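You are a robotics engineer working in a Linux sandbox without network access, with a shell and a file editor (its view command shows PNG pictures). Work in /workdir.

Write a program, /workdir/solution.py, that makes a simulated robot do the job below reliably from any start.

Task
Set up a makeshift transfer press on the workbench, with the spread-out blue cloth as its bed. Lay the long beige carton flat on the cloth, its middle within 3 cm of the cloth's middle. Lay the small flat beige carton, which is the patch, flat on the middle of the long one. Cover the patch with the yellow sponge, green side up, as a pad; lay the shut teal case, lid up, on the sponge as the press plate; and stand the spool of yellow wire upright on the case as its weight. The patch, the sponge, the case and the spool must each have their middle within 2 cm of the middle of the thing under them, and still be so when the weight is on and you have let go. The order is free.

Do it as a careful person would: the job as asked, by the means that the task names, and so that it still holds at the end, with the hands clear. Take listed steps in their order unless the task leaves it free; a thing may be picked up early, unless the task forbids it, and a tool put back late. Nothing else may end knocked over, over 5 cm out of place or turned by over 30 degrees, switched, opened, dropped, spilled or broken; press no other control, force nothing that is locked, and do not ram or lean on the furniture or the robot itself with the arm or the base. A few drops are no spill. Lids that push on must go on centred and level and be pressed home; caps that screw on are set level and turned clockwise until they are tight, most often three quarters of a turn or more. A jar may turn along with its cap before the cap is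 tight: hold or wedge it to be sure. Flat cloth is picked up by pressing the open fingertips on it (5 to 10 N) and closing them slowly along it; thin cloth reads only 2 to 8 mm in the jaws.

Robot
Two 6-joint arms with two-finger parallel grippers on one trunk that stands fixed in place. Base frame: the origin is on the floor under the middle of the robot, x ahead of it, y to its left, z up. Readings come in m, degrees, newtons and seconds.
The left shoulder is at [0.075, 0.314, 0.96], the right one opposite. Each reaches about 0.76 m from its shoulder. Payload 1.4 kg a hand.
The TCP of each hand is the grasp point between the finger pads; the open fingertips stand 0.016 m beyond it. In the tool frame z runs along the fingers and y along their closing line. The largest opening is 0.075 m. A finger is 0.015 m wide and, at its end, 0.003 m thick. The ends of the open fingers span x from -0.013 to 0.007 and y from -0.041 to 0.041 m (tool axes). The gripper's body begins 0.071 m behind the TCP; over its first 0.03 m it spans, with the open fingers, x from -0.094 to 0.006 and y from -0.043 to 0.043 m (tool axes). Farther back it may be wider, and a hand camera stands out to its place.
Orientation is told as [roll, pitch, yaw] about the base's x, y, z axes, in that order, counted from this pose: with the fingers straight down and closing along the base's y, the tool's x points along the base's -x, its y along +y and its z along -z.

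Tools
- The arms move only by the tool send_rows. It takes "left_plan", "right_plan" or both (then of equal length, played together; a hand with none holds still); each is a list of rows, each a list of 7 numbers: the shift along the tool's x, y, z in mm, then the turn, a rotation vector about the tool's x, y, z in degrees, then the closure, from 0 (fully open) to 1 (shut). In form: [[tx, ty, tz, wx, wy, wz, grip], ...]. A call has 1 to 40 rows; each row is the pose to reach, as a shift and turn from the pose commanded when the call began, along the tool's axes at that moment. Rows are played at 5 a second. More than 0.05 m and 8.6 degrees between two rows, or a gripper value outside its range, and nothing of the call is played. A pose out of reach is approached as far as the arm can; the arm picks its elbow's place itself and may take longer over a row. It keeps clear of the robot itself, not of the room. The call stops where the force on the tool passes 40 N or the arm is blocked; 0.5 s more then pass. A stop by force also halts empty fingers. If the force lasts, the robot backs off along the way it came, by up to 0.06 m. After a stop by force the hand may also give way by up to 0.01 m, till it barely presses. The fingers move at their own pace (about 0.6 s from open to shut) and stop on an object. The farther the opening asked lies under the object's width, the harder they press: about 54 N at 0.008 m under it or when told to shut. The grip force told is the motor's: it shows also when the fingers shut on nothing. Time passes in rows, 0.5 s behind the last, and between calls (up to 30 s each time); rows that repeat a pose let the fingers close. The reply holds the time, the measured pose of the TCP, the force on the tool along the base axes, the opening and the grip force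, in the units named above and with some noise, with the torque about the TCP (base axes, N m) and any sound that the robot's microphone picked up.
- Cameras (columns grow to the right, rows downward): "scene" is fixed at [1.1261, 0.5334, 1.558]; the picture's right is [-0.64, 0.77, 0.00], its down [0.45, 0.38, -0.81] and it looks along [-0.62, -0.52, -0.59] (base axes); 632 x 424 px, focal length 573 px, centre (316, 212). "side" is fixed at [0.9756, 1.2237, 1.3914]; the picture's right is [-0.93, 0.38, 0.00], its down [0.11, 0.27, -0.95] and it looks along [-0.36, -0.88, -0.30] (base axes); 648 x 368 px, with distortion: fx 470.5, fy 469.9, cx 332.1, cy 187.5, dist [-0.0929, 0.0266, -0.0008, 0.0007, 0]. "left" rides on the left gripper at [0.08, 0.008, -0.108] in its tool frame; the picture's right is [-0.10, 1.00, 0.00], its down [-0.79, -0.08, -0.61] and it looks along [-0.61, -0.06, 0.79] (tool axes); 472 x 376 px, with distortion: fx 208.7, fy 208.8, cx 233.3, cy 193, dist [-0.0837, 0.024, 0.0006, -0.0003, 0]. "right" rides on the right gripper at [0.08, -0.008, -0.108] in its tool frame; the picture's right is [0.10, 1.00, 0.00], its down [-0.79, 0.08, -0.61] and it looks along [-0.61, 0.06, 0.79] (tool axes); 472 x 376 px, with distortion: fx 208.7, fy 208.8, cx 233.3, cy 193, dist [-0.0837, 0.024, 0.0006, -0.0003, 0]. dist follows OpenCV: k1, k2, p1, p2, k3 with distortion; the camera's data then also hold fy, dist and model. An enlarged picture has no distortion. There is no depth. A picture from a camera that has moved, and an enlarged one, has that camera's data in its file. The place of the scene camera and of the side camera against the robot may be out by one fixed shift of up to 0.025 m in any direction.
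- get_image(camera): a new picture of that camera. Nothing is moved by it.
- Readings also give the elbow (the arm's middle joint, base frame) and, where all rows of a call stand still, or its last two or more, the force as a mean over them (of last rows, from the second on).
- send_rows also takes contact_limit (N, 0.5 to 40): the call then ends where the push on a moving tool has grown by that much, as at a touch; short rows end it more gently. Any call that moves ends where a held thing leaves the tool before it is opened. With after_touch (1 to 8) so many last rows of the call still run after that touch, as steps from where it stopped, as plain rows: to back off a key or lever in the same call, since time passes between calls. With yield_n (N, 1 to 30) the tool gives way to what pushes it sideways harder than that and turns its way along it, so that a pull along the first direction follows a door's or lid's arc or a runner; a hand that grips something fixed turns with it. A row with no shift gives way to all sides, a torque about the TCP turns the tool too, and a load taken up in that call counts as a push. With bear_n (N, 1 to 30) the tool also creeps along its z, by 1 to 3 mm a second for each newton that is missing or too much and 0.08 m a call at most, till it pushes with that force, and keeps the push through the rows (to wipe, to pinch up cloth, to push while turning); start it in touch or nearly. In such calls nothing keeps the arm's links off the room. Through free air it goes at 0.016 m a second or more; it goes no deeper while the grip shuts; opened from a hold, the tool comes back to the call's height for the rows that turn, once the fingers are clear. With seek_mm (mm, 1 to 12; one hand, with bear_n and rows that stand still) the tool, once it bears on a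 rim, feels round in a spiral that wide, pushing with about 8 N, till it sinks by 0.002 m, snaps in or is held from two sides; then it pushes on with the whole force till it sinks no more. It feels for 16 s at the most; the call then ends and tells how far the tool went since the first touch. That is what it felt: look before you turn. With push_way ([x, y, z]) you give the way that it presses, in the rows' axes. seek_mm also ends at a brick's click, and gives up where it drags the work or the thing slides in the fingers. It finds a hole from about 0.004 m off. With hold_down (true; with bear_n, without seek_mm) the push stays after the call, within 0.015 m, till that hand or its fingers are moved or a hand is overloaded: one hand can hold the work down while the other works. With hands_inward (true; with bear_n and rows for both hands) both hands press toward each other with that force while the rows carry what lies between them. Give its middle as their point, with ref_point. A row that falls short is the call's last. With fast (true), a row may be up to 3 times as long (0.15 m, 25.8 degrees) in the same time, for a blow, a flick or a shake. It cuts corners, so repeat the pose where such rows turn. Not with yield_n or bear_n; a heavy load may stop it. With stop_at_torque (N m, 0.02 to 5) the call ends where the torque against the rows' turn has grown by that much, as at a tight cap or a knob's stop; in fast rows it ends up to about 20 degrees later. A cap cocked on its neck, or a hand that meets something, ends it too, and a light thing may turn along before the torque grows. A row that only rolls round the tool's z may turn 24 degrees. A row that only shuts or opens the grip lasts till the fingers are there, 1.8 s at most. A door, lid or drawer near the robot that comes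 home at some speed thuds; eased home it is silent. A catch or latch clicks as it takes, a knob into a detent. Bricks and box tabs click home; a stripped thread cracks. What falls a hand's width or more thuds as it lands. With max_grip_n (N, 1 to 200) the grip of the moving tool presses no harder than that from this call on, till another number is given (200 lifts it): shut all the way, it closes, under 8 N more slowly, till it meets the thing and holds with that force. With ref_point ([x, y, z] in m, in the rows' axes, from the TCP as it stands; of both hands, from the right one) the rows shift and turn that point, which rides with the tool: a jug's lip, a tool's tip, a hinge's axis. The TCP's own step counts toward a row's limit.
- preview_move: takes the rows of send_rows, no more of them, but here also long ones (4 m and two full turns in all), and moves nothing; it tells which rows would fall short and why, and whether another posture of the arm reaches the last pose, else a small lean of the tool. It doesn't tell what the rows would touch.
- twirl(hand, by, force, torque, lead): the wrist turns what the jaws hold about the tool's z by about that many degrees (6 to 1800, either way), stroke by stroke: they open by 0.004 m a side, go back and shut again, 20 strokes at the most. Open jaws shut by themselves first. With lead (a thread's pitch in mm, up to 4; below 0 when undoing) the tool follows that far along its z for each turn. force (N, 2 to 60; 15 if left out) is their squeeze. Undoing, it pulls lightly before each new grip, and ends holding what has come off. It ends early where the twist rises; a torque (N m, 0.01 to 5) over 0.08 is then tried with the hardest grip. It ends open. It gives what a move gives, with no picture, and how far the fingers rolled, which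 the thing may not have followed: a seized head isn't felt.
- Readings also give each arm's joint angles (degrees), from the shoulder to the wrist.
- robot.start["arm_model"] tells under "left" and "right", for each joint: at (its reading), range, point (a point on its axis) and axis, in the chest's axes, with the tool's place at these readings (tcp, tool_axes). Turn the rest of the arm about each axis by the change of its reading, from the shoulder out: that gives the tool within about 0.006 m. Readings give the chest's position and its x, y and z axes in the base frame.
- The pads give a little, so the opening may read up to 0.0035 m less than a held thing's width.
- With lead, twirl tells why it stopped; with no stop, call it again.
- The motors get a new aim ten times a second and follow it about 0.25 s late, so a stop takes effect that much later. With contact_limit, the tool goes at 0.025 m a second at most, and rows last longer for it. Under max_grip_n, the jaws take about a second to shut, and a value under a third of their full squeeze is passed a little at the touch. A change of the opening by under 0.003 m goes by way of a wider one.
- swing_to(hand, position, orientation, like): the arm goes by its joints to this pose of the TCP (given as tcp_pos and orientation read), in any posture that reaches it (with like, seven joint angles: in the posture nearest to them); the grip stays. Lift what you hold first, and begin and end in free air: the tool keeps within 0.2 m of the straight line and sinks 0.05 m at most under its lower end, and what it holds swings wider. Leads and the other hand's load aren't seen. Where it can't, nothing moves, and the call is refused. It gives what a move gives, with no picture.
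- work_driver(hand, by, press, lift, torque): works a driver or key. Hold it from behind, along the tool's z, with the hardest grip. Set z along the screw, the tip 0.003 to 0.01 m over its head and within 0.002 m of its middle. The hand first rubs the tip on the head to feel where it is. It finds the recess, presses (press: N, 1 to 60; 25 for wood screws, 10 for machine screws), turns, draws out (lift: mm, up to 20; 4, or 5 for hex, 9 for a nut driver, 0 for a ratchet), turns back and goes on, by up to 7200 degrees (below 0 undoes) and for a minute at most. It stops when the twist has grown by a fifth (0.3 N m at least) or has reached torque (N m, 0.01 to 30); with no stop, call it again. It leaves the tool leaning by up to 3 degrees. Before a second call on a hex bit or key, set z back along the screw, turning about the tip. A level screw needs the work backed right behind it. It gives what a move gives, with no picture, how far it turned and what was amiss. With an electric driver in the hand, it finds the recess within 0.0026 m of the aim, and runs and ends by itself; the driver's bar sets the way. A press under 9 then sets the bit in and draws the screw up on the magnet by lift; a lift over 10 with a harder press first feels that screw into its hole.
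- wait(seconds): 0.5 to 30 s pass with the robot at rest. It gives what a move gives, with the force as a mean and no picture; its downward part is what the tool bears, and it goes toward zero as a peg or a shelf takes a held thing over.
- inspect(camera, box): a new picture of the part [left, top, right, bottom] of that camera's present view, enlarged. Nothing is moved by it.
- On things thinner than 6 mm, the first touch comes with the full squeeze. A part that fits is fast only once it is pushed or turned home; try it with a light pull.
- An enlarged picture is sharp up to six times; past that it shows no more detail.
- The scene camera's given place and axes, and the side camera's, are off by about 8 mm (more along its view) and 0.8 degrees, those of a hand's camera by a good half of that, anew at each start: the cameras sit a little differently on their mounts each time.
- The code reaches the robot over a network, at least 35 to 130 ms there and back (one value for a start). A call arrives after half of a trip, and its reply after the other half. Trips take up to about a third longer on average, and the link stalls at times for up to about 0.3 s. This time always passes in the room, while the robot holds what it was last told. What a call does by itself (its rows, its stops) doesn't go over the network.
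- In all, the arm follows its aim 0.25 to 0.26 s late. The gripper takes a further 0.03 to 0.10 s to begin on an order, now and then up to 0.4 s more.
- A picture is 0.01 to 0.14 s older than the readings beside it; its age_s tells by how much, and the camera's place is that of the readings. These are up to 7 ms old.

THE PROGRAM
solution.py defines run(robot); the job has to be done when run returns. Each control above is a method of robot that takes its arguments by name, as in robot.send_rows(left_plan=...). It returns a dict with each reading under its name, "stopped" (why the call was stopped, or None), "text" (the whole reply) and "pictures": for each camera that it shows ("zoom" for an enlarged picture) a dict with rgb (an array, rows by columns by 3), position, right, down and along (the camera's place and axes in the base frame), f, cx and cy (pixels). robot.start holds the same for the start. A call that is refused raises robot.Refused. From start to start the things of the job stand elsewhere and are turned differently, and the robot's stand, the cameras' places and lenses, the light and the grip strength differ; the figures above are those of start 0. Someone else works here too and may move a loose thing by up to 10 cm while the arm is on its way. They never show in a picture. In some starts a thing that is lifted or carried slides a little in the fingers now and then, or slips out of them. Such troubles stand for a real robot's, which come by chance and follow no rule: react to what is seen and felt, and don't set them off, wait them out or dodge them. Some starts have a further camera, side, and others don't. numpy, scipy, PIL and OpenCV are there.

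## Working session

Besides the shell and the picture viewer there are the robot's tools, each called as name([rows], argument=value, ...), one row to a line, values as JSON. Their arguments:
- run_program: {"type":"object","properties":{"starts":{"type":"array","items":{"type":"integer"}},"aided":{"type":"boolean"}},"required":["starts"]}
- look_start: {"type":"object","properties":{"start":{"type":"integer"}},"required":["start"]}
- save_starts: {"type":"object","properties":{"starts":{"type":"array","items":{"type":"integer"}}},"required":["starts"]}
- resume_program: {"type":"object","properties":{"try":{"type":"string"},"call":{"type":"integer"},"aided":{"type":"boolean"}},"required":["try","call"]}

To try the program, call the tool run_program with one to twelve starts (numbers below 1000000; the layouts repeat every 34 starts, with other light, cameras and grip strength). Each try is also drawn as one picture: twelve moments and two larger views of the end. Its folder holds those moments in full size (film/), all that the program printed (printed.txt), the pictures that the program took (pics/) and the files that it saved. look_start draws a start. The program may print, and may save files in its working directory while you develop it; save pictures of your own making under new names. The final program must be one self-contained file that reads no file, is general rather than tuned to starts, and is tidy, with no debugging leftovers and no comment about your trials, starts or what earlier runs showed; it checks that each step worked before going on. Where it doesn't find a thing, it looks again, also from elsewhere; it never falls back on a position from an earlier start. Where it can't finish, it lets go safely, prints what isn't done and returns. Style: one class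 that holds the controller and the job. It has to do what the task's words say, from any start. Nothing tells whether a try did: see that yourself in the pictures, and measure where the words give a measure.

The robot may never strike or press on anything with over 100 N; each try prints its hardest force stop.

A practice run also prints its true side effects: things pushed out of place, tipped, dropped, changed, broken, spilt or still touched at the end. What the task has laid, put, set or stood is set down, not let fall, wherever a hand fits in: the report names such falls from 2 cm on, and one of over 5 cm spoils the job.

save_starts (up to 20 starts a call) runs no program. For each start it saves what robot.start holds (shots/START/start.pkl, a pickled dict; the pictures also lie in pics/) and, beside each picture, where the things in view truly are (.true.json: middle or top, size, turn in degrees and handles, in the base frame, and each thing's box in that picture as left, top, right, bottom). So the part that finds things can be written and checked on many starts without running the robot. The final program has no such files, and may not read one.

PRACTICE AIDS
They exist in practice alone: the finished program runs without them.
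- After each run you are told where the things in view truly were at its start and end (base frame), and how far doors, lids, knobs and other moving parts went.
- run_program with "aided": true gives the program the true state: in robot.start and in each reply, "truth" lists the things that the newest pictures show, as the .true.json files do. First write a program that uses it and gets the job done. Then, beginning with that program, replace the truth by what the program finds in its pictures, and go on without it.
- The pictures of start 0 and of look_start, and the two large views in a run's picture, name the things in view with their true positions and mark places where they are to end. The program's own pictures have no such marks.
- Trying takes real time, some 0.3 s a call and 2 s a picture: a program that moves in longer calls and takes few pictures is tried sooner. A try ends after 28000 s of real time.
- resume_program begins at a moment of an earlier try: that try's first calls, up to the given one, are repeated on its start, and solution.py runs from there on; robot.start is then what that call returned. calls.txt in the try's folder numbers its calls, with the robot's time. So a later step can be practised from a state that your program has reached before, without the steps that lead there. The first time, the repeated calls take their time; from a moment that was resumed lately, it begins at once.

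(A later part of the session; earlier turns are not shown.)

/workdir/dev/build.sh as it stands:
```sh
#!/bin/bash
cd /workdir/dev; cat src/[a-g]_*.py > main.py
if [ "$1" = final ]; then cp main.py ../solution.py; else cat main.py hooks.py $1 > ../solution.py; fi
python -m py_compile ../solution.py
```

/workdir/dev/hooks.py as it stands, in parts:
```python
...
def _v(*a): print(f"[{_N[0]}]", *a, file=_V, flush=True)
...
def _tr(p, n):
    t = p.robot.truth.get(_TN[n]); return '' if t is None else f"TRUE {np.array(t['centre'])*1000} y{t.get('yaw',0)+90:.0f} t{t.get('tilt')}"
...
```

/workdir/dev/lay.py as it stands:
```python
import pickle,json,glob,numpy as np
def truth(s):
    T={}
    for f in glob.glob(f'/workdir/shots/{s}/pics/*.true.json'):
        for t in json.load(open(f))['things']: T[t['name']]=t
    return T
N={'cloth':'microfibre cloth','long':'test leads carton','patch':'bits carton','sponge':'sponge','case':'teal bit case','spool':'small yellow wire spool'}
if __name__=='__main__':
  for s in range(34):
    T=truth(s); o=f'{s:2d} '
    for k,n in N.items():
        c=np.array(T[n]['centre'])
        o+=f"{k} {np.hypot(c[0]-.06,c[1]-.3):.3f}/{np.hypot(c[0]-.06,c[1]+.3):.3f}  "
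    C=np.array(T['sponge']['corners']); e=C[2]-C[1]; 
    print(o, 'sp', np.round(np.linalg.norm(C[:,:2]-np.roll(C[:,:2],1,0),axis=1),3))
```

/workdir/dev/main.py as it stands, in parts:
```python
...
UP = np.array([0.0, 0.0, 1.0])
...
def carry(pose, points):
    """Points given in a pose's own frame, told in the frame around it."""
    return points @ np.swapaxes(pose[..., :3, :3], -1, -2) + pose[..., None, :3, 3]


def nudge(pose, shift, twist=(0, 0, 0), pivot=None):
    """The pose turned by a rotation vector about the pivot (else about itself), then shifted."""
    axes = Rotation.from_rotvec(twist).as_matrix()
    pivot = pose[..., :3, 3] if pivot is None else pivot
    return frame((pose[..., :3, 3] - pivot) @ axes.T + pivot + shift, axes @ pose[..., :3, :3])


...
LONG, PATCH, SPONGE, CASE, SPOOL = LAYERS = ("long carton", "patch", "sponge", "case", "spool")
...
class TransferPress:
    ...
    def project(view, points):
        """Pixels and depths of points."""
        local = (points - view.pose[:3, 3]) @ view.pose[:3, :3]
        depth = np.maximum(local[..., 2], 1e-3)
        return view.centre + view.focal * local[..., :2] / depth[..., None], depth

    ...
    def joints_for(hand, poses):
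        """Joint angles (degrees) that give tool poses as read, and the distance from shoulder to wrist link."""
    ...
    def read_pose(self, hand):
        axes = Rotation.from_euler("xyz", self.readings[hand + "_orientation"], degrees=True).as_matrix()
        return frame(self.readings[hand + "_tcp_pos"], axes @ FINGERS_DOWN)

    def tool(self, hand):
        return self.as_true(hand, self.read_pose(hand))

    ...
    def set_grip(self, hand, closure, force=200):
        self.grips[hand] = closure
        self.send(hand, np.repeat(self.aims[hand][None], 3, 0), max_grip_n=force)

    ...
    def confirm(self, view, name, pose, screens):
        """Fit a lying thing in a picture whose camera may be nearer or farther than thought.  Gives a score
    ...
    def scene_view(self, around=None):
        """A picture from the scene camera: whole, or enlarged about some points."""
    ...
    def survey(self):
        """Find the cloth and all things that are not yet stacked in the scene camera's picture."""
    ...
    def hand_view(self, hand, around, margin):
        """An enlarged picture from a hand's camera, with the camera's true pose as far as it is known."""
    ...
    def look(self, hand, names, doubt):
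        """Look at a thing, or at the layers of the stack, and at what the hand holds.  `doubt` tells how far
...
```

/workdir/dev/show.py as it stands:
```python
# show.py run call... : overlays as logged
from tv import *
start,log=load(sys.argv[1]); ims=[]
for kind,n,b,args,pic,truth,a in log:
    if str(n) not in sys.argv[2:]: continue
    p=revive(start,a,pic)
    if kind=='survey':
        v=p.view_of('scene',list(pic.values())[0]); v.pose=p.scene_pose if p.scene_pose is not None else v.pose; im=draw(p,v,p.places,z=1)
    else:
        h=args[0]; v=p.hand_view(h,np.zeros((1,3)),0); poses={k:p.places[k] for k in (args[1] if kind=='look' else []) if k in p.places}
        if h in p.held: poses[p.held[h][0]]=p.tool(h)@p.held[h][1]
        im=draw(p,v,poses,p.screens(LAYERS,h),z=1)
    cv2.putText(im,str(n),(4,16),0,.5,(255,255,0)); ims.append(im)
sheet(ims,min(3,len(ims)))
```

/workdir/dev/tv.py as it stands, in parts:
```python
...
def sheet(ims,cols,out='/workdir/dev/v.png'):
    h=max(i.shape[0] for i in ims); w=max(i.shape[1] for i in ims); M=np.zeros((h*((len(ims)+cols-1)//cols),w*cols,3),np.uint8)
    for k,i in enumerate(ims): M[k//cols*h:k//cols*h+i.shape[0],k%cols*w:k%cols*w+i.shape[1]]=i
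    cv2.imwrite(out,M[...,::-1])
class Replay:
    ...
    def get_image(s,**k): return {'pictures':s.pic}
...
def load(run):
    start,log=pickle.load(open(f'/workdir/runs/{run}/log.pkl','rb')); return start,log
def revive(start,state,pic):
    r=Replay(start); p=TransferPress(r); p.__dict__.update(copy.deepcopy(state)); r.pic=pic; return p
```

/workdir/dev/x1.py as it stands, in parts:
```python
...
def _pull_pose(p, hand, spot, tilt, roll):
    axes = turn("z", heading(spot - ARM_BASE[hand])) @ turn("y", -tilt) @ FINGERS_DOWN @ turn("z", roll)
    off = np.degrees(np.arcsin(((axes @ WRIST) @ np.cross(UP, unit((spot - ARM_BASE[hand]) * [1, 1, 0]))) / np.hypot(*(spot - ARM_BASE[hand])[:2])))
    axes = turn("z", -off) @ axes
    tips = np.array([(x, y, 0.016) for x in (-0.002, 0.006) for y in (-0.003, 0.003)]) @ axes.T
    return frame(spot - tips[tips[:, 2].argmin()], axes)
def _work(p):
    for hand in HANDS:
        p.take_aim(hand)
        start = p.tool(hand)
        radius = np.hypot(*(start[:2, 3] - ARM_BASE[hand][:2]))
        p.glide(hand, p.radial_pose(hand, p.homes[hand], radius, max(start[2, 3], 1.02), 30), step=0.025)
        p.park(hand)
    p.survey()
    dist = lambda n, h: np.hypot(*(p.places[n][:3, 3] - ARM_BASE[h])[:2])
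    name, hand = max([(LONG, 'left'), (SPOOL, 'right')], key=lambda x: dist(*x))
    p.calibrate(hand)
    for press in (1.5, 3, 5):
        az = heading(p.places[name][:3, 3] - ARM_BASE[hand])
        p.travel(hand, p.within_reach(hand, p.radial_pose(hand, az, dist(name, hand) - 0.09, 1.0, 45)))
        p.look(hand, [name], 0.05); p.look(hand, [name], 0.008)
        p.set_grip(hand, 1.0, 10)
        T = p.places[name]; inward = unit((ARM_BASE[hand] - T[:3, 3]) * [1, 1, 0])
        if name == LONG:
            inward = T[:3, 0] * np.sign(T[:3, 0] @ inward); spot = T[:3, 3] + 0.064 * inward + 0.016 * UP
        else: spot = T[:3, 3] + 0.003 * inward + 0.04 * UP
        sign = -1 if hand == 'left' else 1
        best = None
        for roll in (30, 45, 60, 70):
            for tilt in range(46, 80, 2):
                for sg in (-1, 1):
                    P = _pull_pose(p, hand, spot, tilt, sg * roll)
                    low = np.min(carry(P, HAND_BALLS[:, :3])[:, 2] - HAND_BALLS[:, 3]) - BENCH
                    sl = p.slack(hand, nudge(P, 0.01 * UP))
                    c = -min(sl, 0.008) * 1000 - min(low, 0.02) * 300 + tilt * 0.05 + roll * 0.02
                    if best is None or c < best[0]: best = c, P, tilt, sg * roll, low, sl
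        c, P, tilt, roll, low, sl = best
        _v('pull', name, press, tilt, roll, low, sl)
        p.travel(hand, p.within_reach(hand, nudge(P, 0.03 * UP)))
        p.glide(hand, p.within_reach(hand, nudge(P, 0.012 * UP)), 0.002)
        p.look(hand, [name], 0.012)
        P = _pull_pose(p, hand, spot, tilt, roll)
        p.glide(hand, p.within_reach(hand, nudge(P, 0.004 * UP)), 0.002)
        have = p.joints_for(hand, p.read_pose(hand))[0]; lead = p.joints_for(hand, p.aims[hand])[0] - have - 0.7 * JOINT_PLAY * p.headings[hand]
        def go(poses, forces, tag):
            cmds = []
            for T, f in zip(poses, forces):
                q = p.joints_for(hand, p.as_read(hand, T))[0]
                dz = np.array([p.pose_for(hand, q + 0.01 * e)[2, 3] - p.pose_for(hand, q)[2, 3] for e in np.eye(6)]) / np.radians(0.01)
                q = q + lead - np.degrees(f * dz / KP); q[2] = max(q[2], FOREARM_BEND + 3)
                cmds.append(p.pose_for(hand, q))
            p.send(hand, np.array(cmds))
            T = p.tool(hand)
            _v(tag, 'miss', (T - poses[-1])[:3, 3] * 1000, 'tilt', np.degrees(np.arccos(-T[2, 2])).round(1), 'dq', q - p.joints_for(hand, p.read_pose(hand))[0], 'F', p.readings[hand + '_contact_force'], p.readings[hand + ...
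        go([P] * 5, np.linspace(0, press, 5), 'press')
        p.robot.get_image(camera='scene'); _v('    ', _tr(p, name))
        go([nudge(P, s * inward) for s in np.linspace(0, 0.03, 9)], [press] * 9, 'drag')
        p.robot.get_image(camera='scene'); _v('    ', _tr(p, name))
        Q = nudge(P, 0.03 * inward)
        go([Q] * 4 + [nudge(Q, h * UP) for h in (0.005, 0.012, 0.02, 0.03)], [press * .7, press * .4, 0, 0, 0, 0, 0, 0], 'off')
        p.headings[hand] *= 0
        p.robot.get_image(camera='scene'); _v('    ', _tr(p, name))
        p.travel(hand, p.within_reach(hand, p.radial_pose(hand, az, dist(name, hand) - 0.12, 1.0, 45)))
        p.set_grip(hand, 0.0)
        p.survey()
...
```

```bash
cd /workdir/runs; for s in 5 4 30; do echo "--- $s"; grep -E "pull|press|drag|off |\]      TRUE|look|!!" 010_start$s/verbose.txt | cut -c1-200; done
```

```text
--- 5
[11] look left True err [-4.8 -3.7 -6.7] [ 0.5 -0.5 -0.5] {'long carton': 0.85}
[12] look left True err [-13.2  -8.7  -0.3] [-2.9  0.5  2.9] {'long carton': 0.8}
[13] pull long carton 1.5 58 -60 0.033673392435766614 0.009567189944107657
[20] look left True err [-15.6   0.1   0.1] [-0.2  1.4 -0.6] {'long carton': 0.89}
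[26] press miss [-2.6  2.  -0.2] tilt 56.9 dq [-0.1  0.8  0.6  1.3  0.4  0.2] F [-13.0, 0.3, 0.1] [0.07, -0.08, -0.02]
[27]      TRUE [830. 187. 908.] y180 t0
[28] drag miss [ 2.4  1.4 -0.2] tilt 58.2 dq [-0.1  0.2  0.8  2.9  0.3  0.4] F [9.3, -0.3, 1.3] [0.01, -0.01, -0.02]
[29]      TRUE [825. 187. 908.] y180 t0
[30] off miss [ -3.7   1.5 -16.8] tilt 55.8 dq [-0.1 -0.8 -1.3  0.7  0.2  0.2] F [-8.2, 0.9, -3.1] [-0.04, -0.11, -0.01]
[31]      TRUE [825. 187. 908.] y180 t0
[36] look left True err [-13.   -7.1  -0.1] [-2.8  0.7  2.2] {'long carton': 0.79}
[37] look left True err [-16.3 -13.5   3. ] [-5.3  1.7  4.8] {'long carton': 0.78}
[38] pull long carton 3 58 -45 0.02064759713897868 0.013934060114989766
[45] look left True err [-16.8  -1.2   1. ] [-0.5  0.9  0.3] {'long carton': 0.91}
[49] press miss [-2.3 -1.5  0.1] tilt 57.2 dq [0.  2.2 0.9 2.5 0.4 1.1] F [1.8, -0.4, 5.4] [-0.04, 0.48, -0.03]
[50]      TRUE [825. 187. 908.] y180 t0
[51] drag miss [ 2.1 -1.6 -0.5] tilt 57.8 dq [-0.1  1.6  1.1  3.4  0.5  2.6] F [8.6, -0.2, 5.2] [-0.12, 0.74, 0.05]
[52]      TRUE [821. 187. 908.] y180 t0
[53] off miss [ -1.   -1.2 -15.5] tilt 56.3 dq [-0.1 -0.5 -0.7  0.3  0.4  0.5] F [-7.5, 1.4, -2.0] [-0.08, -0.08, 0.0]
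[54]      TRUE [821. 187. 908.] y180 t0
[59] look left True err [-13.9  -7.6   0.6] [-3.7  0.9  3.5] {'long carton': 0.79}
[60] look left True err [-16.5 -13.7   3.1] [-6.2  1.8  6.1] {'long carton': 0.75}
[61] pull long carton 5 56 -45 0.02559816890838429 0.013312766337906456
[68] look left True err [-17.3  -0.8   0.1] [-1.6  0.8  2.2] {'long carton': 0.83}
[74] press miss [-0.7  1.4 -2.1] tilt 55.9 dq [ 0.1  4.2 -2.7  7.3  0.6  0.7] F [7.6, -0.9, 4.9] [0.0, 0.01, 0.02]
[75]      TRUE [821. 187. 908.] y180 t0
[76] drag miss [ 3.3  2.4 -3.9] tilt 55.8 dq [-0.1  1.5  2.1  5.   0.8  0.6] F [5.0, -0.4, 4.2] [-0.02, -0.12, 0.0]
[77]      TRUE [821. 187. 908.] y180 t0
[78] off miss [  1.6   1.9 -11.6] tilt 55.5 dq [-0.1 -0.6 -1.5  1.2  0.1  0.4] F [8.5, 0.1, -1.6] [-0.07, 0.01, -0.03]
[79]      TRUE [821. 187. 908.] y180 t0
--- 4
[11] look right True err [ 5.4 -3.  -5.6] [ 1.5  1.  -1.5] {'spool': 0.95}
[12] look right True err [ 5.6 -3.1 -4.6] [ 1.3  1.4 -1.4] {'spool': 0.98}
[13] pull spool 1.5 76 70 0.026247736055768245 0.0093438117466631
[16] look right True err [  9.1 -12.1  -9.5] [ 1.4  1.  -2.9] {'spool': 0.84}
[22] press miss [-0.7  0.6  0.2] tilt 75.2 dq [ 0.1  0.5  1.4  0.4  0.  -0.2] F [0.4, -0.3, 1.8] [-0.03, -0.07, -0.02]
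[23]      TRUE [ 806. -133.  920.] y233 t0
[24] drag miss [ 2.2  1.7 -0.1] tilt 76.5 dq [ 0.1 -0.2  1.3  2.5  0.1 -0.3] F [10.2, 2.2, 0.2] [-0.03, -0.07, -0.04]
[25]      TRUE [ 781. -136.  920.] y234 t0
[26] off miss [ -1.5   1.7 -14.4] tilt 74.7 dq [ 0.  -0.9 -0.9  0.3  0.2 -0. ] F [1.1, -0.3, -2.5] [0.0, -0.08, 0.0]
[27]      TRUE [ 781. -136.  920.] y234 t0
[32] look right True err [  5.7 -11.2  -5.4] [ 1.3  1.  -2.8] {'spool': 0.94}
[33] look right True err [  5.  -13.4  -8.8] [ 0.3 -0.2 -1.8] {'spool': 0.99}
[34] pull spool 3 70 60 0.02908763819154392 0.010793702067890765
[41] look right True err [  7.2 -10.6  -9.8] [ 1.5  0.2 -2.7] {'spool': 0.84}
[47] press miss [-0.5 -0.4 -2.4] tilt 69.8 dq [-0.1  1.4  1.2  3.3 -0.2 -0.7] F [-2.8, -0.1, 2.4] [0.01, -0.05, -0.02]
[48]      TRUE [ 781. -136.  920.] y234 t0
[49] drag miss [ 3.1  1.  -2.2] tilt 70.8 dq [-0.2  0.5  2.1  4.4 -0.4 -0.7] F [7.1, 2.0, 2.6] [-0.02, -0.07, -0.07]
[50]      TRUE [ 757. -139.  920.] y234 t0
[51] off miss [ -0.3   0.8 -18.5] tilt 68.5 dq [-0.2 -1.4  0.1 -0.1 -0.1 -0.2] F [-6.0, -1.2, -1.7] [0.02, -0.1, -0.01]
[52]      TRUE [ 755. -140.  920.] y235 t0
[57] look right True err [  6.  -11.5  -5.9] [ 1.4  1.  -2.5] {'spool': 0.96}
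[58] look right True err [  5.8 -12.6  -7.5] [ 0.7  0.3 -1.9] {'spool': 0.96}
[59] pull spool 5 64 30 0.019466113895048154 0.011058100402173365
[66] look right True err [  6.4 -11.5  -9.2] [ 0.2  0.  -1.3] {'spool': 0.75}
[70] press miss [-1.2 -0.2 -3.9] tilt 63.5 dq [-0.1  2.4  0.4  6.4 -0.1 -0.6] F [-3.5, 0.1, 4.6] [-0.02, -0.1, 0.0]
[71]      TRUE [ 756. -140.  920.] y235 t0
[72] drag miss [-15.9  -4.1 -38.2] tilt 57.1 dq [-0.   1.1 -0.4  2.  -0.1 -0.6] F [4.0, 1.0, 1.1] [0.12, -0.13, -0.04]
[73]      TRUE [ 757. -139.  920.] y235 t0
[74] off miss [ 0.2 -0.9 -9.8] tilt 62.9 dq [-0.1 -1.  -0.3  0.2  0.3 -0.1] F [-4.7, -0.3, -3.4] [0.01, -0.08, -0.08]
[75]      TRUE [ 757. -139.  920.] y235 t0
--- 30
[11] look right True err [ -3.1  32.6 -10.1] [ 0.9  2.3 -1. ] {'spool': 0.78}
[12] look right True err [-0.4 31.9 -9.6] [ 0.2  2.6 -0.3] {'spool': 0.73}
[13] pull spool 1.5 78 -70 0.021546038358267405 0.002977969288394111
[20] look right False err [-0.4 31.9 -9.6] [ 0.2  2.6 -0.3] {'spool': 0.05}
[26] press miss [ -2.8  -0.5 -15.4] tilt 75.4 dq [ 0.  -0.1  0.9  0.  -0.1  0.3] F [-1.0, 0.7, 0.6] [0.01, -0.1, 0.02]
[27]      TRUE [ 869. -184.  920.] y-7 t0
[28] drag miss [ -5.1  -0.7 -31. ] tilt 73.8 dq [ 0.1 -1.   0.5 -0.4 -0.3  0.3] F [9.0, 1.5, -0.6] [-0.07, 0.09, 0.0]
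[29]      TRUE [ 869. -184.  920.] y-7 t0
[30] off miss [ -1.6  -0.2 -16.3] tilt 76.5 dq [ 0.  -1.2 -0.2 -0.1 -0.3 -0.1] F [-3.8, -1.2, -2.0] [0.03, -0.09, 0.05]
[31]      TRUE [ 869. -184.  920.] y-7 t0
[36] look right True err [ -4.   31.3 -11.8] [ 1.5  3.4 -1.7] {'spool': 0.81}
[37] look right True err [ -2.3  30.5 -12. ] [ 1.   3.2 -1.1] {'spool': 0.84}
[38] pull spool 3 78 -70 0.021546038867031547 -0.04135386540767583
[45] look right True err [ -3.5  23.7 -11. ] [-0.1  3.5 -0.6] {'spool': 0.51}
[51] press miss [-45.1  -5.2 -36.9] tilt 73.2 dq [-0.2  3.9 -4.7  5.5  0.3  0.6] F [4.3, 0.8, 3.0] [-0.13, 0.58, 0.03]
[52]      TRUE [ 869. -184.  920.] y-7 t0
[53]    !! send_rows stopped in row 9 (right hand): the force on the tool passed its limit at 40 N (the readings are from after the stop); the commanded pose is now the measured one ['clock: 81.2', "r
    go([nudge(P, s * inward) for s in np.linspace(0, 0.03, 9)], [press] * 9, 'drag')
```

View /workdir/runs/010_start5/film.png

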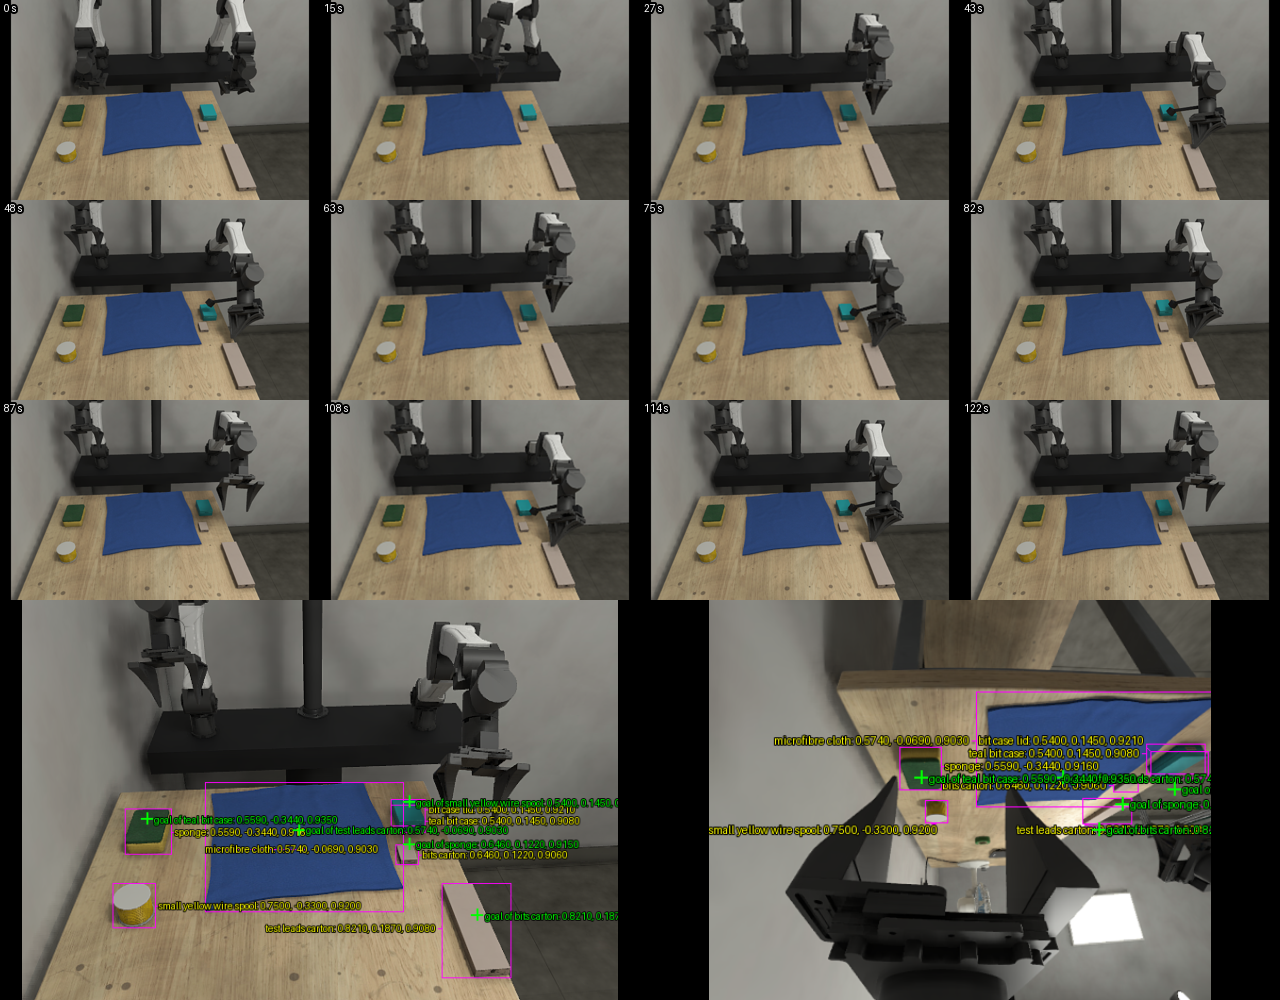

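```bash
cd /workdir/runs; sed -n 8,30p 010_start30/verbose.txt | cut -c1-180; ls 010_start30/film 010_start30/pics | tr '\n' ' '; cd ../dev; python - <<'EOF'
from tv import *
import os
ims=[]
for r,fs in (('010_start30',sorted(glob.glob('/workdir/runs/010_start30/film/*'))[3:7]),):
    for f in fs: im=cv2.imread(f)[...,::-1]; ims.append(im)
s,l=load('010_start30')
for e in l:
    if e[1] in (12,20): ims.append(list(e[4].values())[0]['rgb'])
sheet(ims,3)
EOF
```

```text
[7]        sponge [ 673.8 -201.6  900. ] y44 t0.0 TRUE [ 670. -231.  916.] y90 tNone
[7]        case [369.  122.2 900. ] y-136 t0.0 TRUE [366.  91. 908.] y225 t0
[7]        spool [ 835.2 -209.   900. ] y6 t0.0 TRUE [ 832. -235.  920.] y-10 t0
[8] travel right [ 443.2  -87.1 1000. ] y-151 t24.0 miss [-1.   3.3  0.5] calls 1 slack 50 F [-5.6, -3.3, -4.1] gap 0.075
[9] calib right [ 3.6 -0.8 -1.1] {'scene': array([ 0.2, -0.3,  5. ]), 'right': array([ 0.2, -0.3,  5.1]), 'side': array([ 0.2, -0.3,  5.1])}
[10] travel right [ 666.3 -228.8 1000. ] y-173 t45.0 miss [ 0.4 -1.8  1.1] calls 1 slack 4 F [-10.8, -1.8, -4.1] gap 0.075
[11] look right True err [ -3.1  32.6 -10.1] [ 0.9  2.3 -1. ] {'spool': 0.78}
[11]        spool [ 835.2 -209.   900. ] y14 t0.0 TRUE [ 832. -235.  920.] y-10 t0
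[12] look right True err [-0.4 31.9 -9.6] [ 0.2  2.6 -0.3] {'spool': 0.73}
[12]        spool [ 835.2 -209.   900. ] y13 t0.0 TRUE [ 832. -235.  920.] y-10 t0
[13] grip right (1.0, 10) 0.0003 0.0
[13] pull spool 1.5 78 -70 0.021546038358267405 0.002977969288394111
[14] travel right [ 813.3 -206.1  978.1] y-91 t78.0 miss [1.  3.7 5. ] calls 1 slack 4 F [-11.2, -1.7, -0.9] gap 0.0003
[19] glide right [ 817.3 -205.6  960.1] y-91 t78.0 miss [-1.6 -2.3 -5. ] calls 5 slack 3 F [13.9, 2.0, -1.8] gap 0.0003
[20] look right False err [-0.4 31.9 -9.6] [ 0.2  2.6 -0.3] {'spool': 0.05}
[20]        spool [ 835.2 -209.   900. ] y13 t0.0 TRUE [ 869. -184.  920.] y-7 t0
[25] glide right [ 817.3 -205.6  952.1] y-91 t78.0 miss [1.4 1.3 9. ] calls 5 slack 4 F [12.0, 1.6, -2.0] gap 0.0003
[26] press miss [ -2.8  -0.5 -15.4] tilt 75.4 dq [ 0.  -0.1  0.9  0.  -0.1  0.3] F [-1.0, 0.7, 0.6] [0.01, -0.1, 0.02]
[27]      TRUE [ 869. -184.  920.] y-7 t0
[28] drag miss [ -5.1  -0.7 -31. ] tilt 73.8 dq [ 0.1 -1.   0.5 -0.4 -0.3  0.3] F [9.0, 1.5, -0.6] [-0.07, 0.09, 0.0]
[29]      TRUE [ 869. -184.  920.] y-7 t0
[30] off miss [ -1.6  -0.2 -16.3] tilt 76.5 dq [ 0.  -1.2 -0.2 -0.1 -0.3 -0.1] F [-3.8, -1.2, -2.0] [0.03, -0.09, 0.05]
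[31]      TRUE [ 869. -184.  920.] y-7 t0
010_start30/film: 00_0s.png 01_11s.png 02_16s.png 03_33s.png 04_38s.png 05_45s.png 06_47s.png 07_54s.png 08_63s.png 09_74s.png 10_79s.png 11_82s.png  010_start30/pics: 000_left.json 000_left.png 000_right.json 000_right.png 000_scene.json 000_scene.png 000_side.json 000_side.png 008_scene.json 008_scene.png 011_zoom.json 011_zoom.png 013_zoom.json 013_zoom.png 014_zoom.json 014_zoom.png 024_zoom.json 024_zoom.png 032_scene.json 032_scene.png 034_scene.json 034_scene.png 036_scene.json 036_scene.png 040_scene.json 040_scene.png 042_zoom.json 042_zoom.png 043_zoom.json 043_zoom.png 053_zoom.json 053_zoom.png 062_scene.json 062_scene.png 
```

View /workdir/dev/v.png

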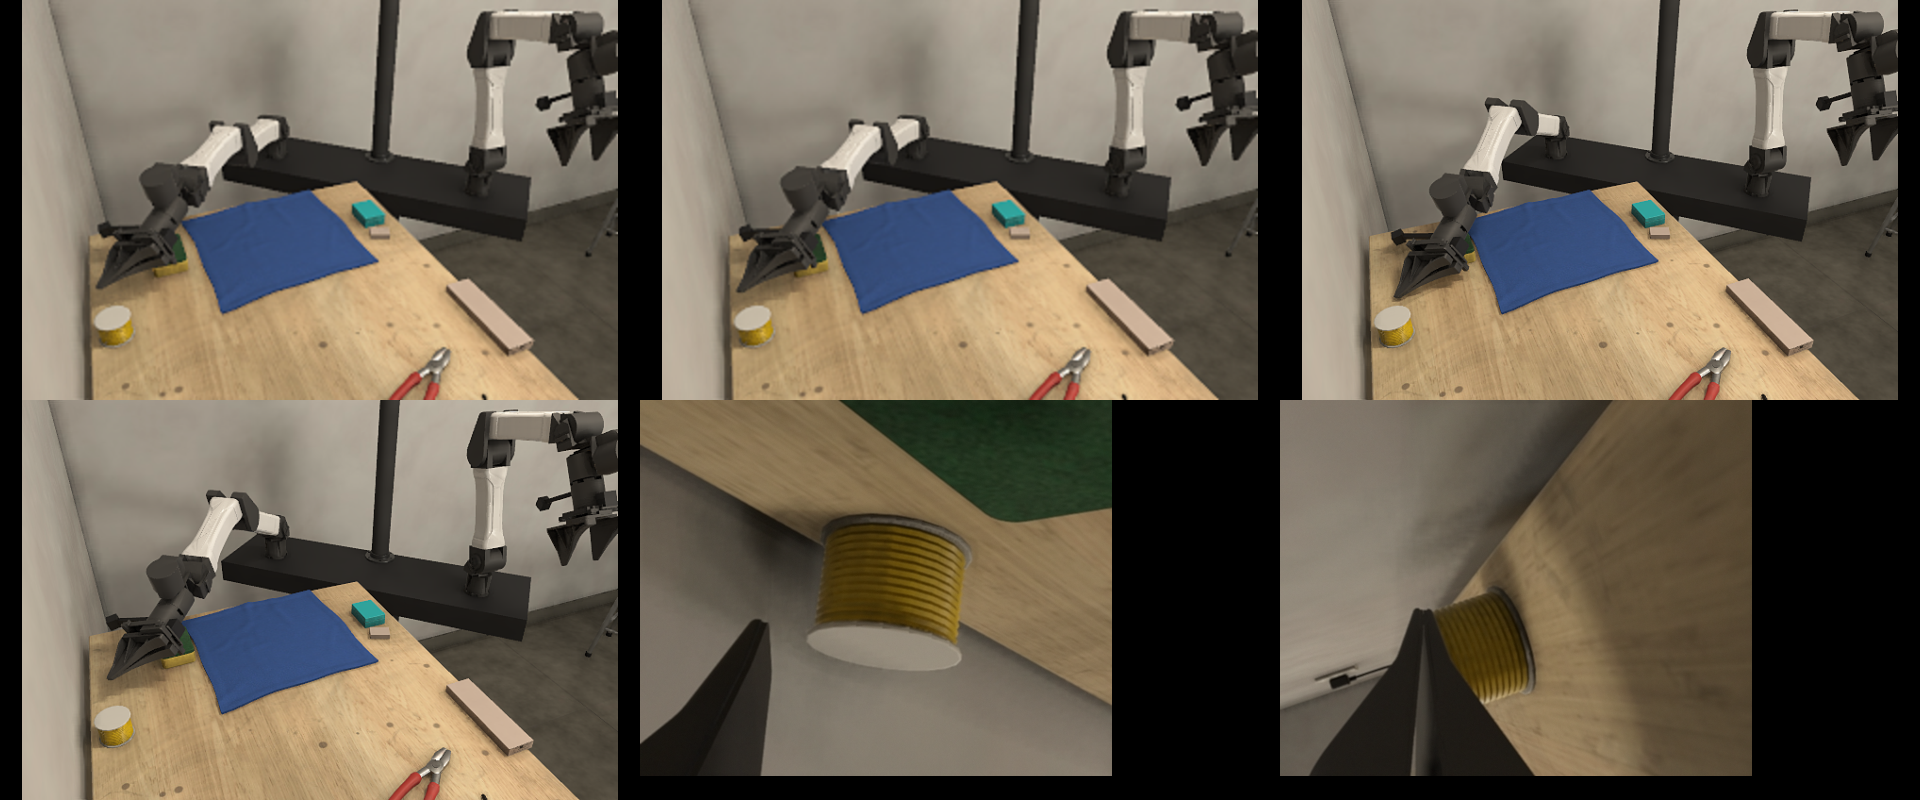

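```bash
cd /workdir/dev; python - <<'EOF'
s=open('x1.py').read()
s=s.replace("name, hand = max([(LONG, 'left'), (SPOOL, 'right')], key=lambda x: dist(*x))","name, hand = LONG, 'left'")
s=s.replace("for press in (1.5, 3, 5):","for press, tilt, roll, clos in ((3, 54, 0, 1.0), (3, 54, 0, .7), (3, 56, 20, 1.0), (3, 70, 60, 1.0), (6, 58, 60, 1.0)):")
s=s.replace("p.set_grip(hand, 1.0, 10)","p.set_grip(hand, clos, 10)")
s=s.replace("spot = T[:3, 3] + 0.064 * inward + 0.016 * UP","spot = T[:3, 3] + (dist(name, hand) - 0.685) * inward + 0.016 * UP")
a=s.index("        best = None"); b=s.index("        _v('pull'")
s=s[:a]+"        P = _pull_pose(p, hand, spot, tilt, roll); low = sl = 0\n"+s[b:]
s=s.replace("p.look(hand, [name], 0.05); p.look(hand, [name], 0.008)","p.look(hand, [name], 0.05)").replace("        p.look(hand, [name], 0.012)\n","")
s=s.replace("0.03, 9)","0.02, 9)").replace("Q = nudge(P, 0.03 * inward)","Q = nudge(P, 0.02 * inward)").replace("(0.005, 0.012, 0.02, 0.03)","(0.01, 0.02, 0.035, 0.05)").replace("        p.survey()\nTrans","        p.places[name] = p.confirm(p.scene_view(), name, nudge(p.places[name], 0.01 * inward), [])[1]\nTrans")
s=s.replace("        p.robot.get_image(camera='scene'); _v('    ', _tr(p, name))\n        go([nudge","        go([nudge").replace("        p.robot.get_image(camera='scene'); _v('    ', _tr(p, name))\n        Q =","        Q =")
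open('x2.py','w').write(s)
EOF
./build.sh x2.py
```

```text
(no output)
```

run_program(starts=[14], aided=true)

```text
start 14: the program ran to its end; ended at 42 s after 25 calls; force stops 0; side effects: none; picture: runs/011_start14/film.png
truly, at the start (base frame, m): test leads carton middle [0.769, 0.167, 0.908], turned 90.0 degrees; microfibre cloth middle [0.474, -0.069, 0.903], its own corners [[0.654, -0.224, 0.903], [0.627, 0.099, 0.904], [0.305, 0.079, 0.903], [0.331, -0.243, 0.905]], 100% lying open; bits carton middle [0.519, 0.129, 0.906], turned -43.0 degrees; sponge middle [0.381, -0.292, 0.916]; teal bit case middle [0.414, 0.155, 0.908], turned 90.0 degrees; small yellow wire spool middle [0.679, -0.322, 0.92], turned 134.0 degrees; bit case lid middle [0.414, 0.155, 0.921], turned 90.0 degrees
truly, at the end (base frame, m): test leads carton middle [0.77, 0.167, 0.908], turned 90.0 degrees; microfibre cloth middle [0.474, -0.069, 0.903], its own corners [[0.654, -0.224, 0.903], [0.627, 0.099, 0.904], [0.305, 0.079, 0.903], [0.331, -0.243, 0.905]], 100% lying open; bits carton middle [0.519, 0.129, 0.906], turned -43.0 degrees; sponge middle [0.381, -0.292, 0.916]; teal bit case middle [0.414, 0.155, 0.908], turned 90.0 degrees; small yellow wire spool middle [0.679, -0.322, 0.92], turned 134.0 degrees; bit case lid middle [0.414, 0.155, 0.921], turned 90.0 degrees; right steel bench drawer middle [0.721, 0.016, 0.778], slid to 0.0 (shut 0.0, open 0.415); pliers middle [0.87, 0.014, 0.908], turned 120.0 degrees; cross screwdriver middle [1.004, 0.059, 0.915], turned 165.0 degrees; insulating tape middle [0.944, -0.161, 0.909], turned 90.0 degrees
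truly, parts that move: right steel bench drawer slides from 0 (shut) to 415 (open) mm: 0 at the start, 0 to 0 on the way, 0 at the end
^^^^^^^^^^^^^^^^^^^^^^^^^^^^^^^^^^^^
  File "solution.py", line 966, in go
    p.send(hand, np.array(cmds))
    ~~~~~~^^^^^^^^^^^^^^^^^^^^^^
  File "solution.py", line 476, in send
    raise Setback(f"the {hand} arm stopped: {reason}")
<run_path>.Setback: the left arm stopped: stopped in row 5 (left hand): the arm was blocked (hand on something outside); the commanded pose is now the measured one
```

```bash
cd /workdir/runs; grep -E "pull|press|drag|off |\]      TRUE|look|!!|long carton" 011_start14/verbose.txt | cut -c1-200
```

```text
[7]        long carton [768.5 173.7 900. ] y-0 t0.0 TRUE [769. 167. 908.] y180 t0
[11] look left True err [-7.7  9.6 29. ] [ 2.4 -5.3 -2.4] {'long carton': 0.93}
[11]        long carton [768.5 173.7 900. ] y177 t0.0 TRUE [769. 167. 908.] y180 t0
[12] pull long carton 3 54 0 0 0
[24]    !! send_rows stopped in row 5 (left hand): the arm was blocked (hand on something outside); the commanded pose is now the measured one ['clock: 41.1', "left joints allow a turn about the tool'
    go([P] * 5, np.linspace(0, press, 5), 'press')
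```

```bash
cd /workdir/runs; sed -n 10,22p 011_start14/verbose.txt | cut -c1-700; cd ../dev; python show.py 011_start14 9 11; python - <<'EOF'
from tv import *
a=cv2.imread('v.png')[...,::-1]; sheet([a,cv2.imread(sorted(glob.glob('/workdir/runs/011_start14/film/*'))[-2])[...,::-1]],2)
EOF
```

```text
[7]        spool [ 677.9 -321.   900. ] y56 t0.0 TRUE [ 679. -322.  920.] y224 t0
[8] travel left [ 394.4    1.9 1000. ] y138 t24.0 miss [ 3.   4.5 -0.9] calls 1 slack 48 F [-4.0, 4.1, -2.3] gap 0.075
[9] calib left [-0.6 -0.9  3.2] {'scene': array([ 0.1, -0.2,  5. ]), 'right': array([ 0.2, -0.3,  4.9]), 'left': array([ 0.2, -0.2,  5. ]), 'side': array([ 0.1, -0.3,  5. ])}
[10] travel left [ 662.2  192.7 1000. ] y170 t45.0 miss [-2.8 -3.6  0.3] calls 1 slack 2 F [3.1, -1.0, 1.6] gap 0.075
[11] look left True err [-7.7  9.6 29. ] [ 2.4 -5.3 -2.4] {'long carton': 0.93}
[11]        long carton [768.5 173.7 900. ] y177 t0.0 TRUE [769. 167. 908.] y180 t0
[12] grip left (1.0, 10) 0.0001 0.0
[12] pull long carton 3 54 0 0 0
[13] travel left [697.6 185.4 960.3] y170 t54.0 miss [ 4.6  1.  15.5] calls 1 slack 3 F [9.4, -2.0, 2.3] gap 0.0001
[18] glide left [703.5 184.3 942.3] y170 t54.0 miss [ 4.6 -4.   8.8] calls 5 slack 3 F [7.1, -2.3, 3.6] gap 0.0001
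[23] glide left [705.5 184.  934.3] y170 t54.0 miss [16.8 -1.  12.6] calls 5 slack 3 F [8.7, -2.3, 6.2] gap 0.0001
[24]    !! send_rows stopped in row 5 (left hand): the arm was blocked (hand on something outside); the commanded pose is now the measured one ['clock: 41.1', "left joints allow a turn about the tool's z of: [110.0, -120.0]", 'stops so far: 1', 'stopped in row 5 (left hand): the arm was blocked (hand on something outside); the commanded pose is now the measured one']
Traceback (most recent call last):
```

View /workdir/dev/v.png

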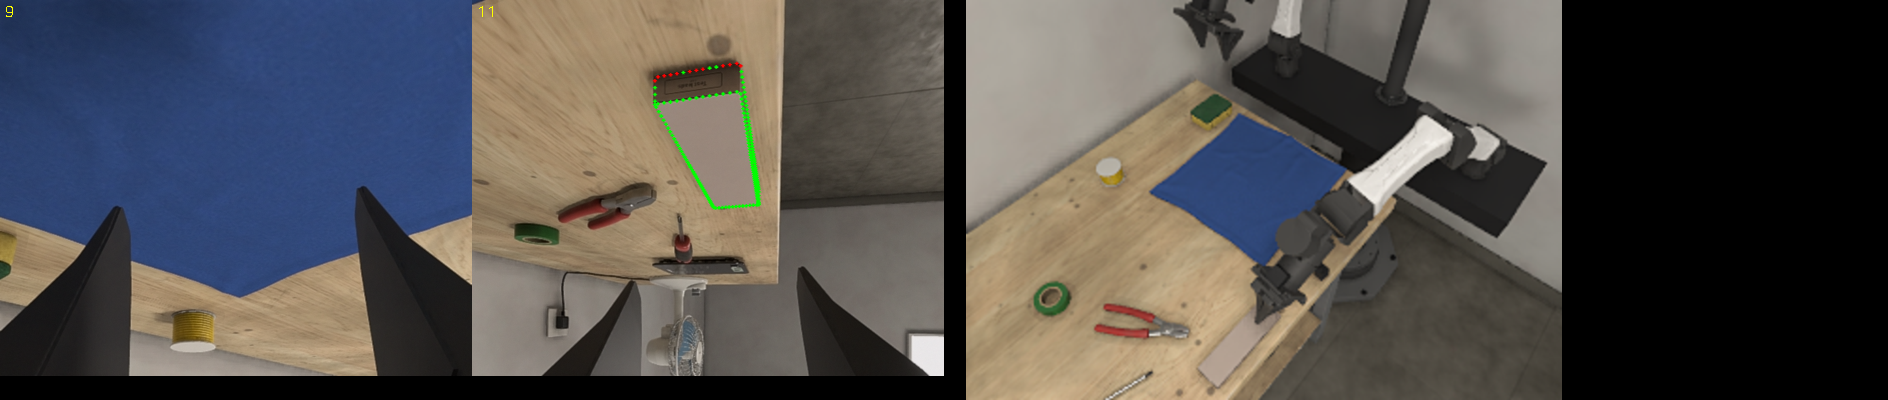

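```bash
cd /workdir/dev; grep -n "" ../runs/011_start14/calls.txt | tail -14 | cut -c1-250; ls ../runs/011_start14/film; python - <<'EOF'
from tv import *
from lay import truth
start,log=load('011_start14'); kind,n,b,args,pic,tr,a=log[-1]; p=revive(start,a,pic)
print(p.read_pose('left')[:3,3],p.tool('left')[:3,3],p.joints_for('left',p.read_pose('left'))[0],p.readings['left_joint angles'], pic['zoom']['age_s'] if 'age_s' in pic['zoom'] else None)
v=p.wholes['scene']; v.pose=p.scene_pose
ims=[]
for f in sorted(glob.glob('/workdir/runs/011_start14/film/*'))[-8::2]+sorted(glob.glob('/workdir/runs/011_start14/film/*'))[-1:]:
    im=cv2.imread(f)[...,::-1]; print(f,im.shape); ims.append(cv2.resize(im[200:400,220:420],None,fx=2,fy=2))
sheet(ims,5)
for q in ([.705+.0168+.013,.183,.9343+.0126-.009],[.705+.0168+.013,.183,.916]): print(p.project(v,np.array([q]))[0],v.rgb.shape)
EOF
```

```text
12:12 27.1 s send_rows
13:13 28.7 s send_rows
14:14 30.3 s send_rows
15:15 31.1 s send_rows
16:16 32.3 s send_rows
17:17 33.1 s send_rows
18:18 34.1 s send_rows
19:19 35.3 s send_rows
20:20 36.2 s send_rows
21:21 37.0 s send_rows
22:22 37.8 s send_rows
23:23 38.9 s send_rows
24:24 41.1 s send_rows
25:25 42.0 s swing_to
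00_0s.png
01_5s.png
02_5s.png
03_10s.png
04_15s.png
05_15s.png
06_27s.png
07_27s.png
08_32s.png
09_38s.png
10_38s.png
11_42s.png
[0.66 0.19 1.  ] [0.65 0.2  1.03] [-10.15  56.33  25.    54.28  -1.28   0.18] [10.1, 56.5, 0.0, 24.7, 54.5, 88.7, -0.2] 0.029
/workdir/runs/011_start14/film/04_15s.png (400, 640, 3)
/workdir/runs/011_start14/film/06_27s.png (400, 640, 3)
/workdir/runs/011_start14/film/08_32s.png (400, 640, 3)
/workdir/runs/011_start14/film/10_38s.png (400, 640, 3)
/workdir/runs/011_start14/film/11_42s.png (400, 640, 3)
[[308.44 344.46]] (424, 632, 3)
[[308.44 348.97]] (424, 632, 3)
```

View /workdir/dev/v.png

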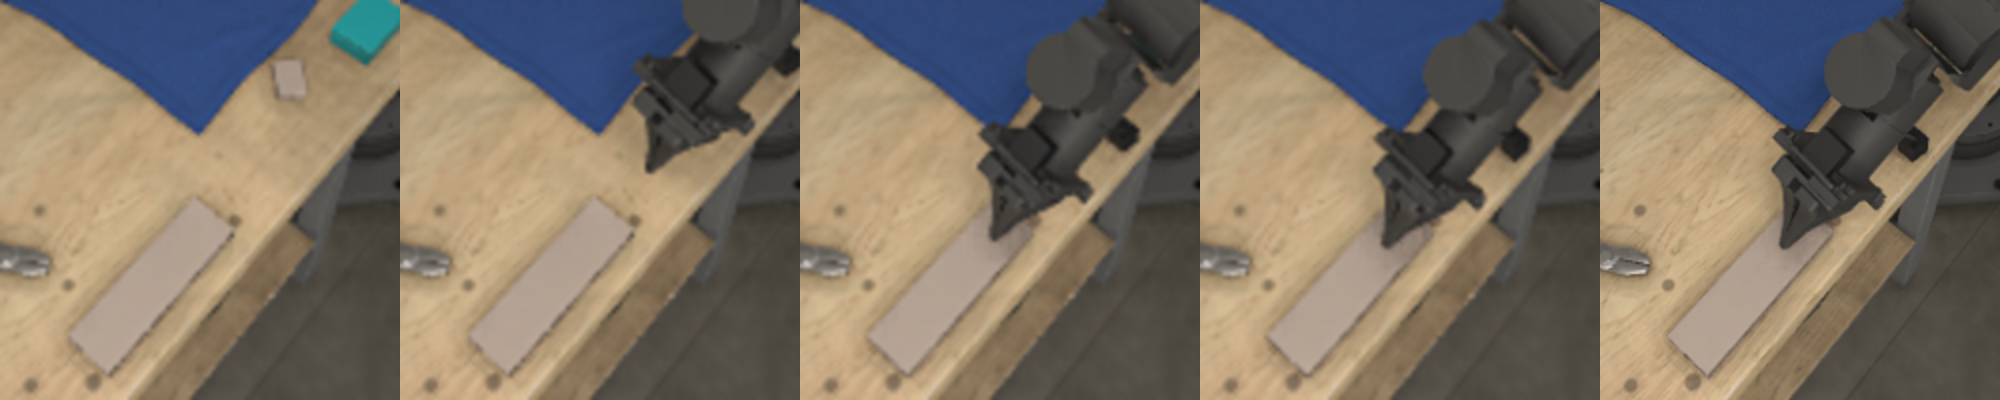

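```bash
cd /workdir/dev; python - <<'EOF'
from tv import *
np.set_printoptions(precision=4)
start,log=load('011_start14'); kind,n,b,args,pic,tr,a=log[-1]; p=revive(start,a,pic)
print({k:v for k,v in pic['zoom'].items() if k!='rgb'}); print({k:v for k,v in start['pictures']['left'].items() if k!='rgb'})
print(p.mounts['left']); v=p.hand_view('left',np.zeros((1,3)),0); print(v.pose, v.read)
print(tr['test leads carton'])
T=p.places[LONG]; print(p.project(v,carry(T,np.array([(x,y,z) for z in (.016,0) for x in (-.084,.084) for y in (-.0245,.0245)]))))
cv2.imwrite('v.png',cv2.resize(pic['zoom']['rgb'][40:240,160:320,::-1],None,fx=5,fy=5,interpolation=cv2.INTER_CUBIC))
EOF
```

```text
{'position': array([0.5324, 0.222 , 1.0233]), 'right': array([0.2615, 0.9636, 0.0541]), 'down': array([ 0.1095, -0.0853,  0.9903]), 'along': array([ 0.959 , -0.2531, -0.1278]), 'f': 307.4, 'cx': 241.7, 'cy': 308.6, 'age_s': 0.029}
{'position': array([0.2254, 0.3071, 1.141 ]), 'right': array([ 0.1076,  0.9942, -0.0095]), 'down': array([ 0.797 , -0.0804,  0.5986]), 'along': array([ 0.5943, -0.0719, -0.801 ]), 'f': 208.7, 'cx': 233.3, 'cy': 193.0, 'fy': 208.8, 'dist': array([-0.0837,  0.024 ,  0.0006, -0.0003,  0.    ]), 'model': 'radial', 'age_s': 0.019}
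[[-0.0972 -0.7883 -0.6076  0.0796]
 [ 0.9953 -0.0764 -0.0602  0.0072]
 [ 0.001  -0.6105  0.792  -0.1079]
 [ 0.      0.      0.      1.    ]]
[[ 0.2593  0.0311  0.9653  0.5262]
 [ 0.9658 -0.0097 -0.2591  0.231 ]
 [ 0.0013  0.9995 -0.0325  1.0381]
 [ 0.      0.      0.      1.    ]] [[-0.6944  0.1942  0.6929  0.661 ]
 [ 0.1273  0.9809 -0.1474  0.1889]
 [-0.7083 -0.0141 -0.7058  1.0036]
 [ 0.      0.      0.      1.    ]]
{'name': 'test leads carton', 'centre': [0.769, 0.167, 0.908], 'size': [0.049, 0.168, 0.016], 'yaw': 90.0, 'tilt': 0, 'foot_top_z': [0.9, 0.916]}
(array([[286.2049, 204.2708],
       [241.4991, 207.6409],
       [267.8435,  91.3034],
       [182.2813, 104.2043],
       [286.1152, 189.5629],
       [241.4803, 193.3556],
       [267.7225,  62.3892],
       [182.4201,  76.8782]]), array([0.33  , 0.3399, 0.1656, 0.1755, 0.3306, 0.3405, 0.1661, 0.176 ]))
```

View /workdir/dev/v.png

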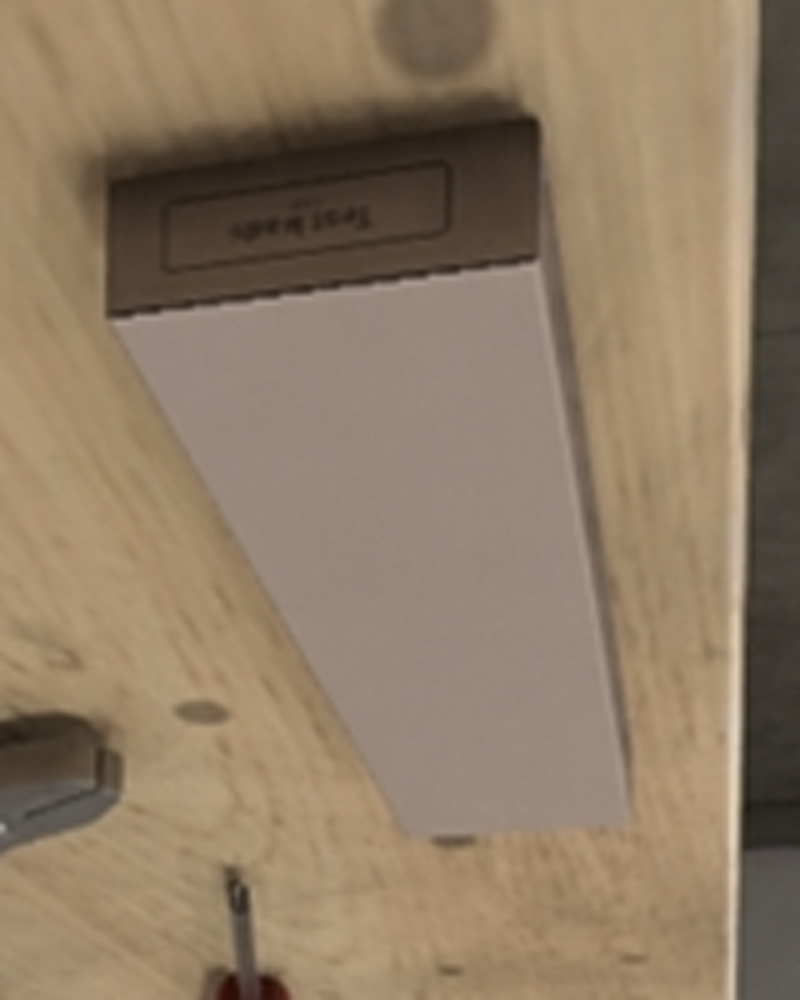

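```bash
cd /workdir; cat > solution.py <<'EOF'
import pickle
def run(robot):
    out=[robot.get_image(camera='left'),robot.inspect(camera='scene',box=[240,250,420,400]),robot.get_image(camera='side')]
    print({k:v for k,v in out[0].items() if k.startswith('left')})
    pickle.dump(out,open('o.pkl','wb'))
EOF
```

```text
(no output)
```

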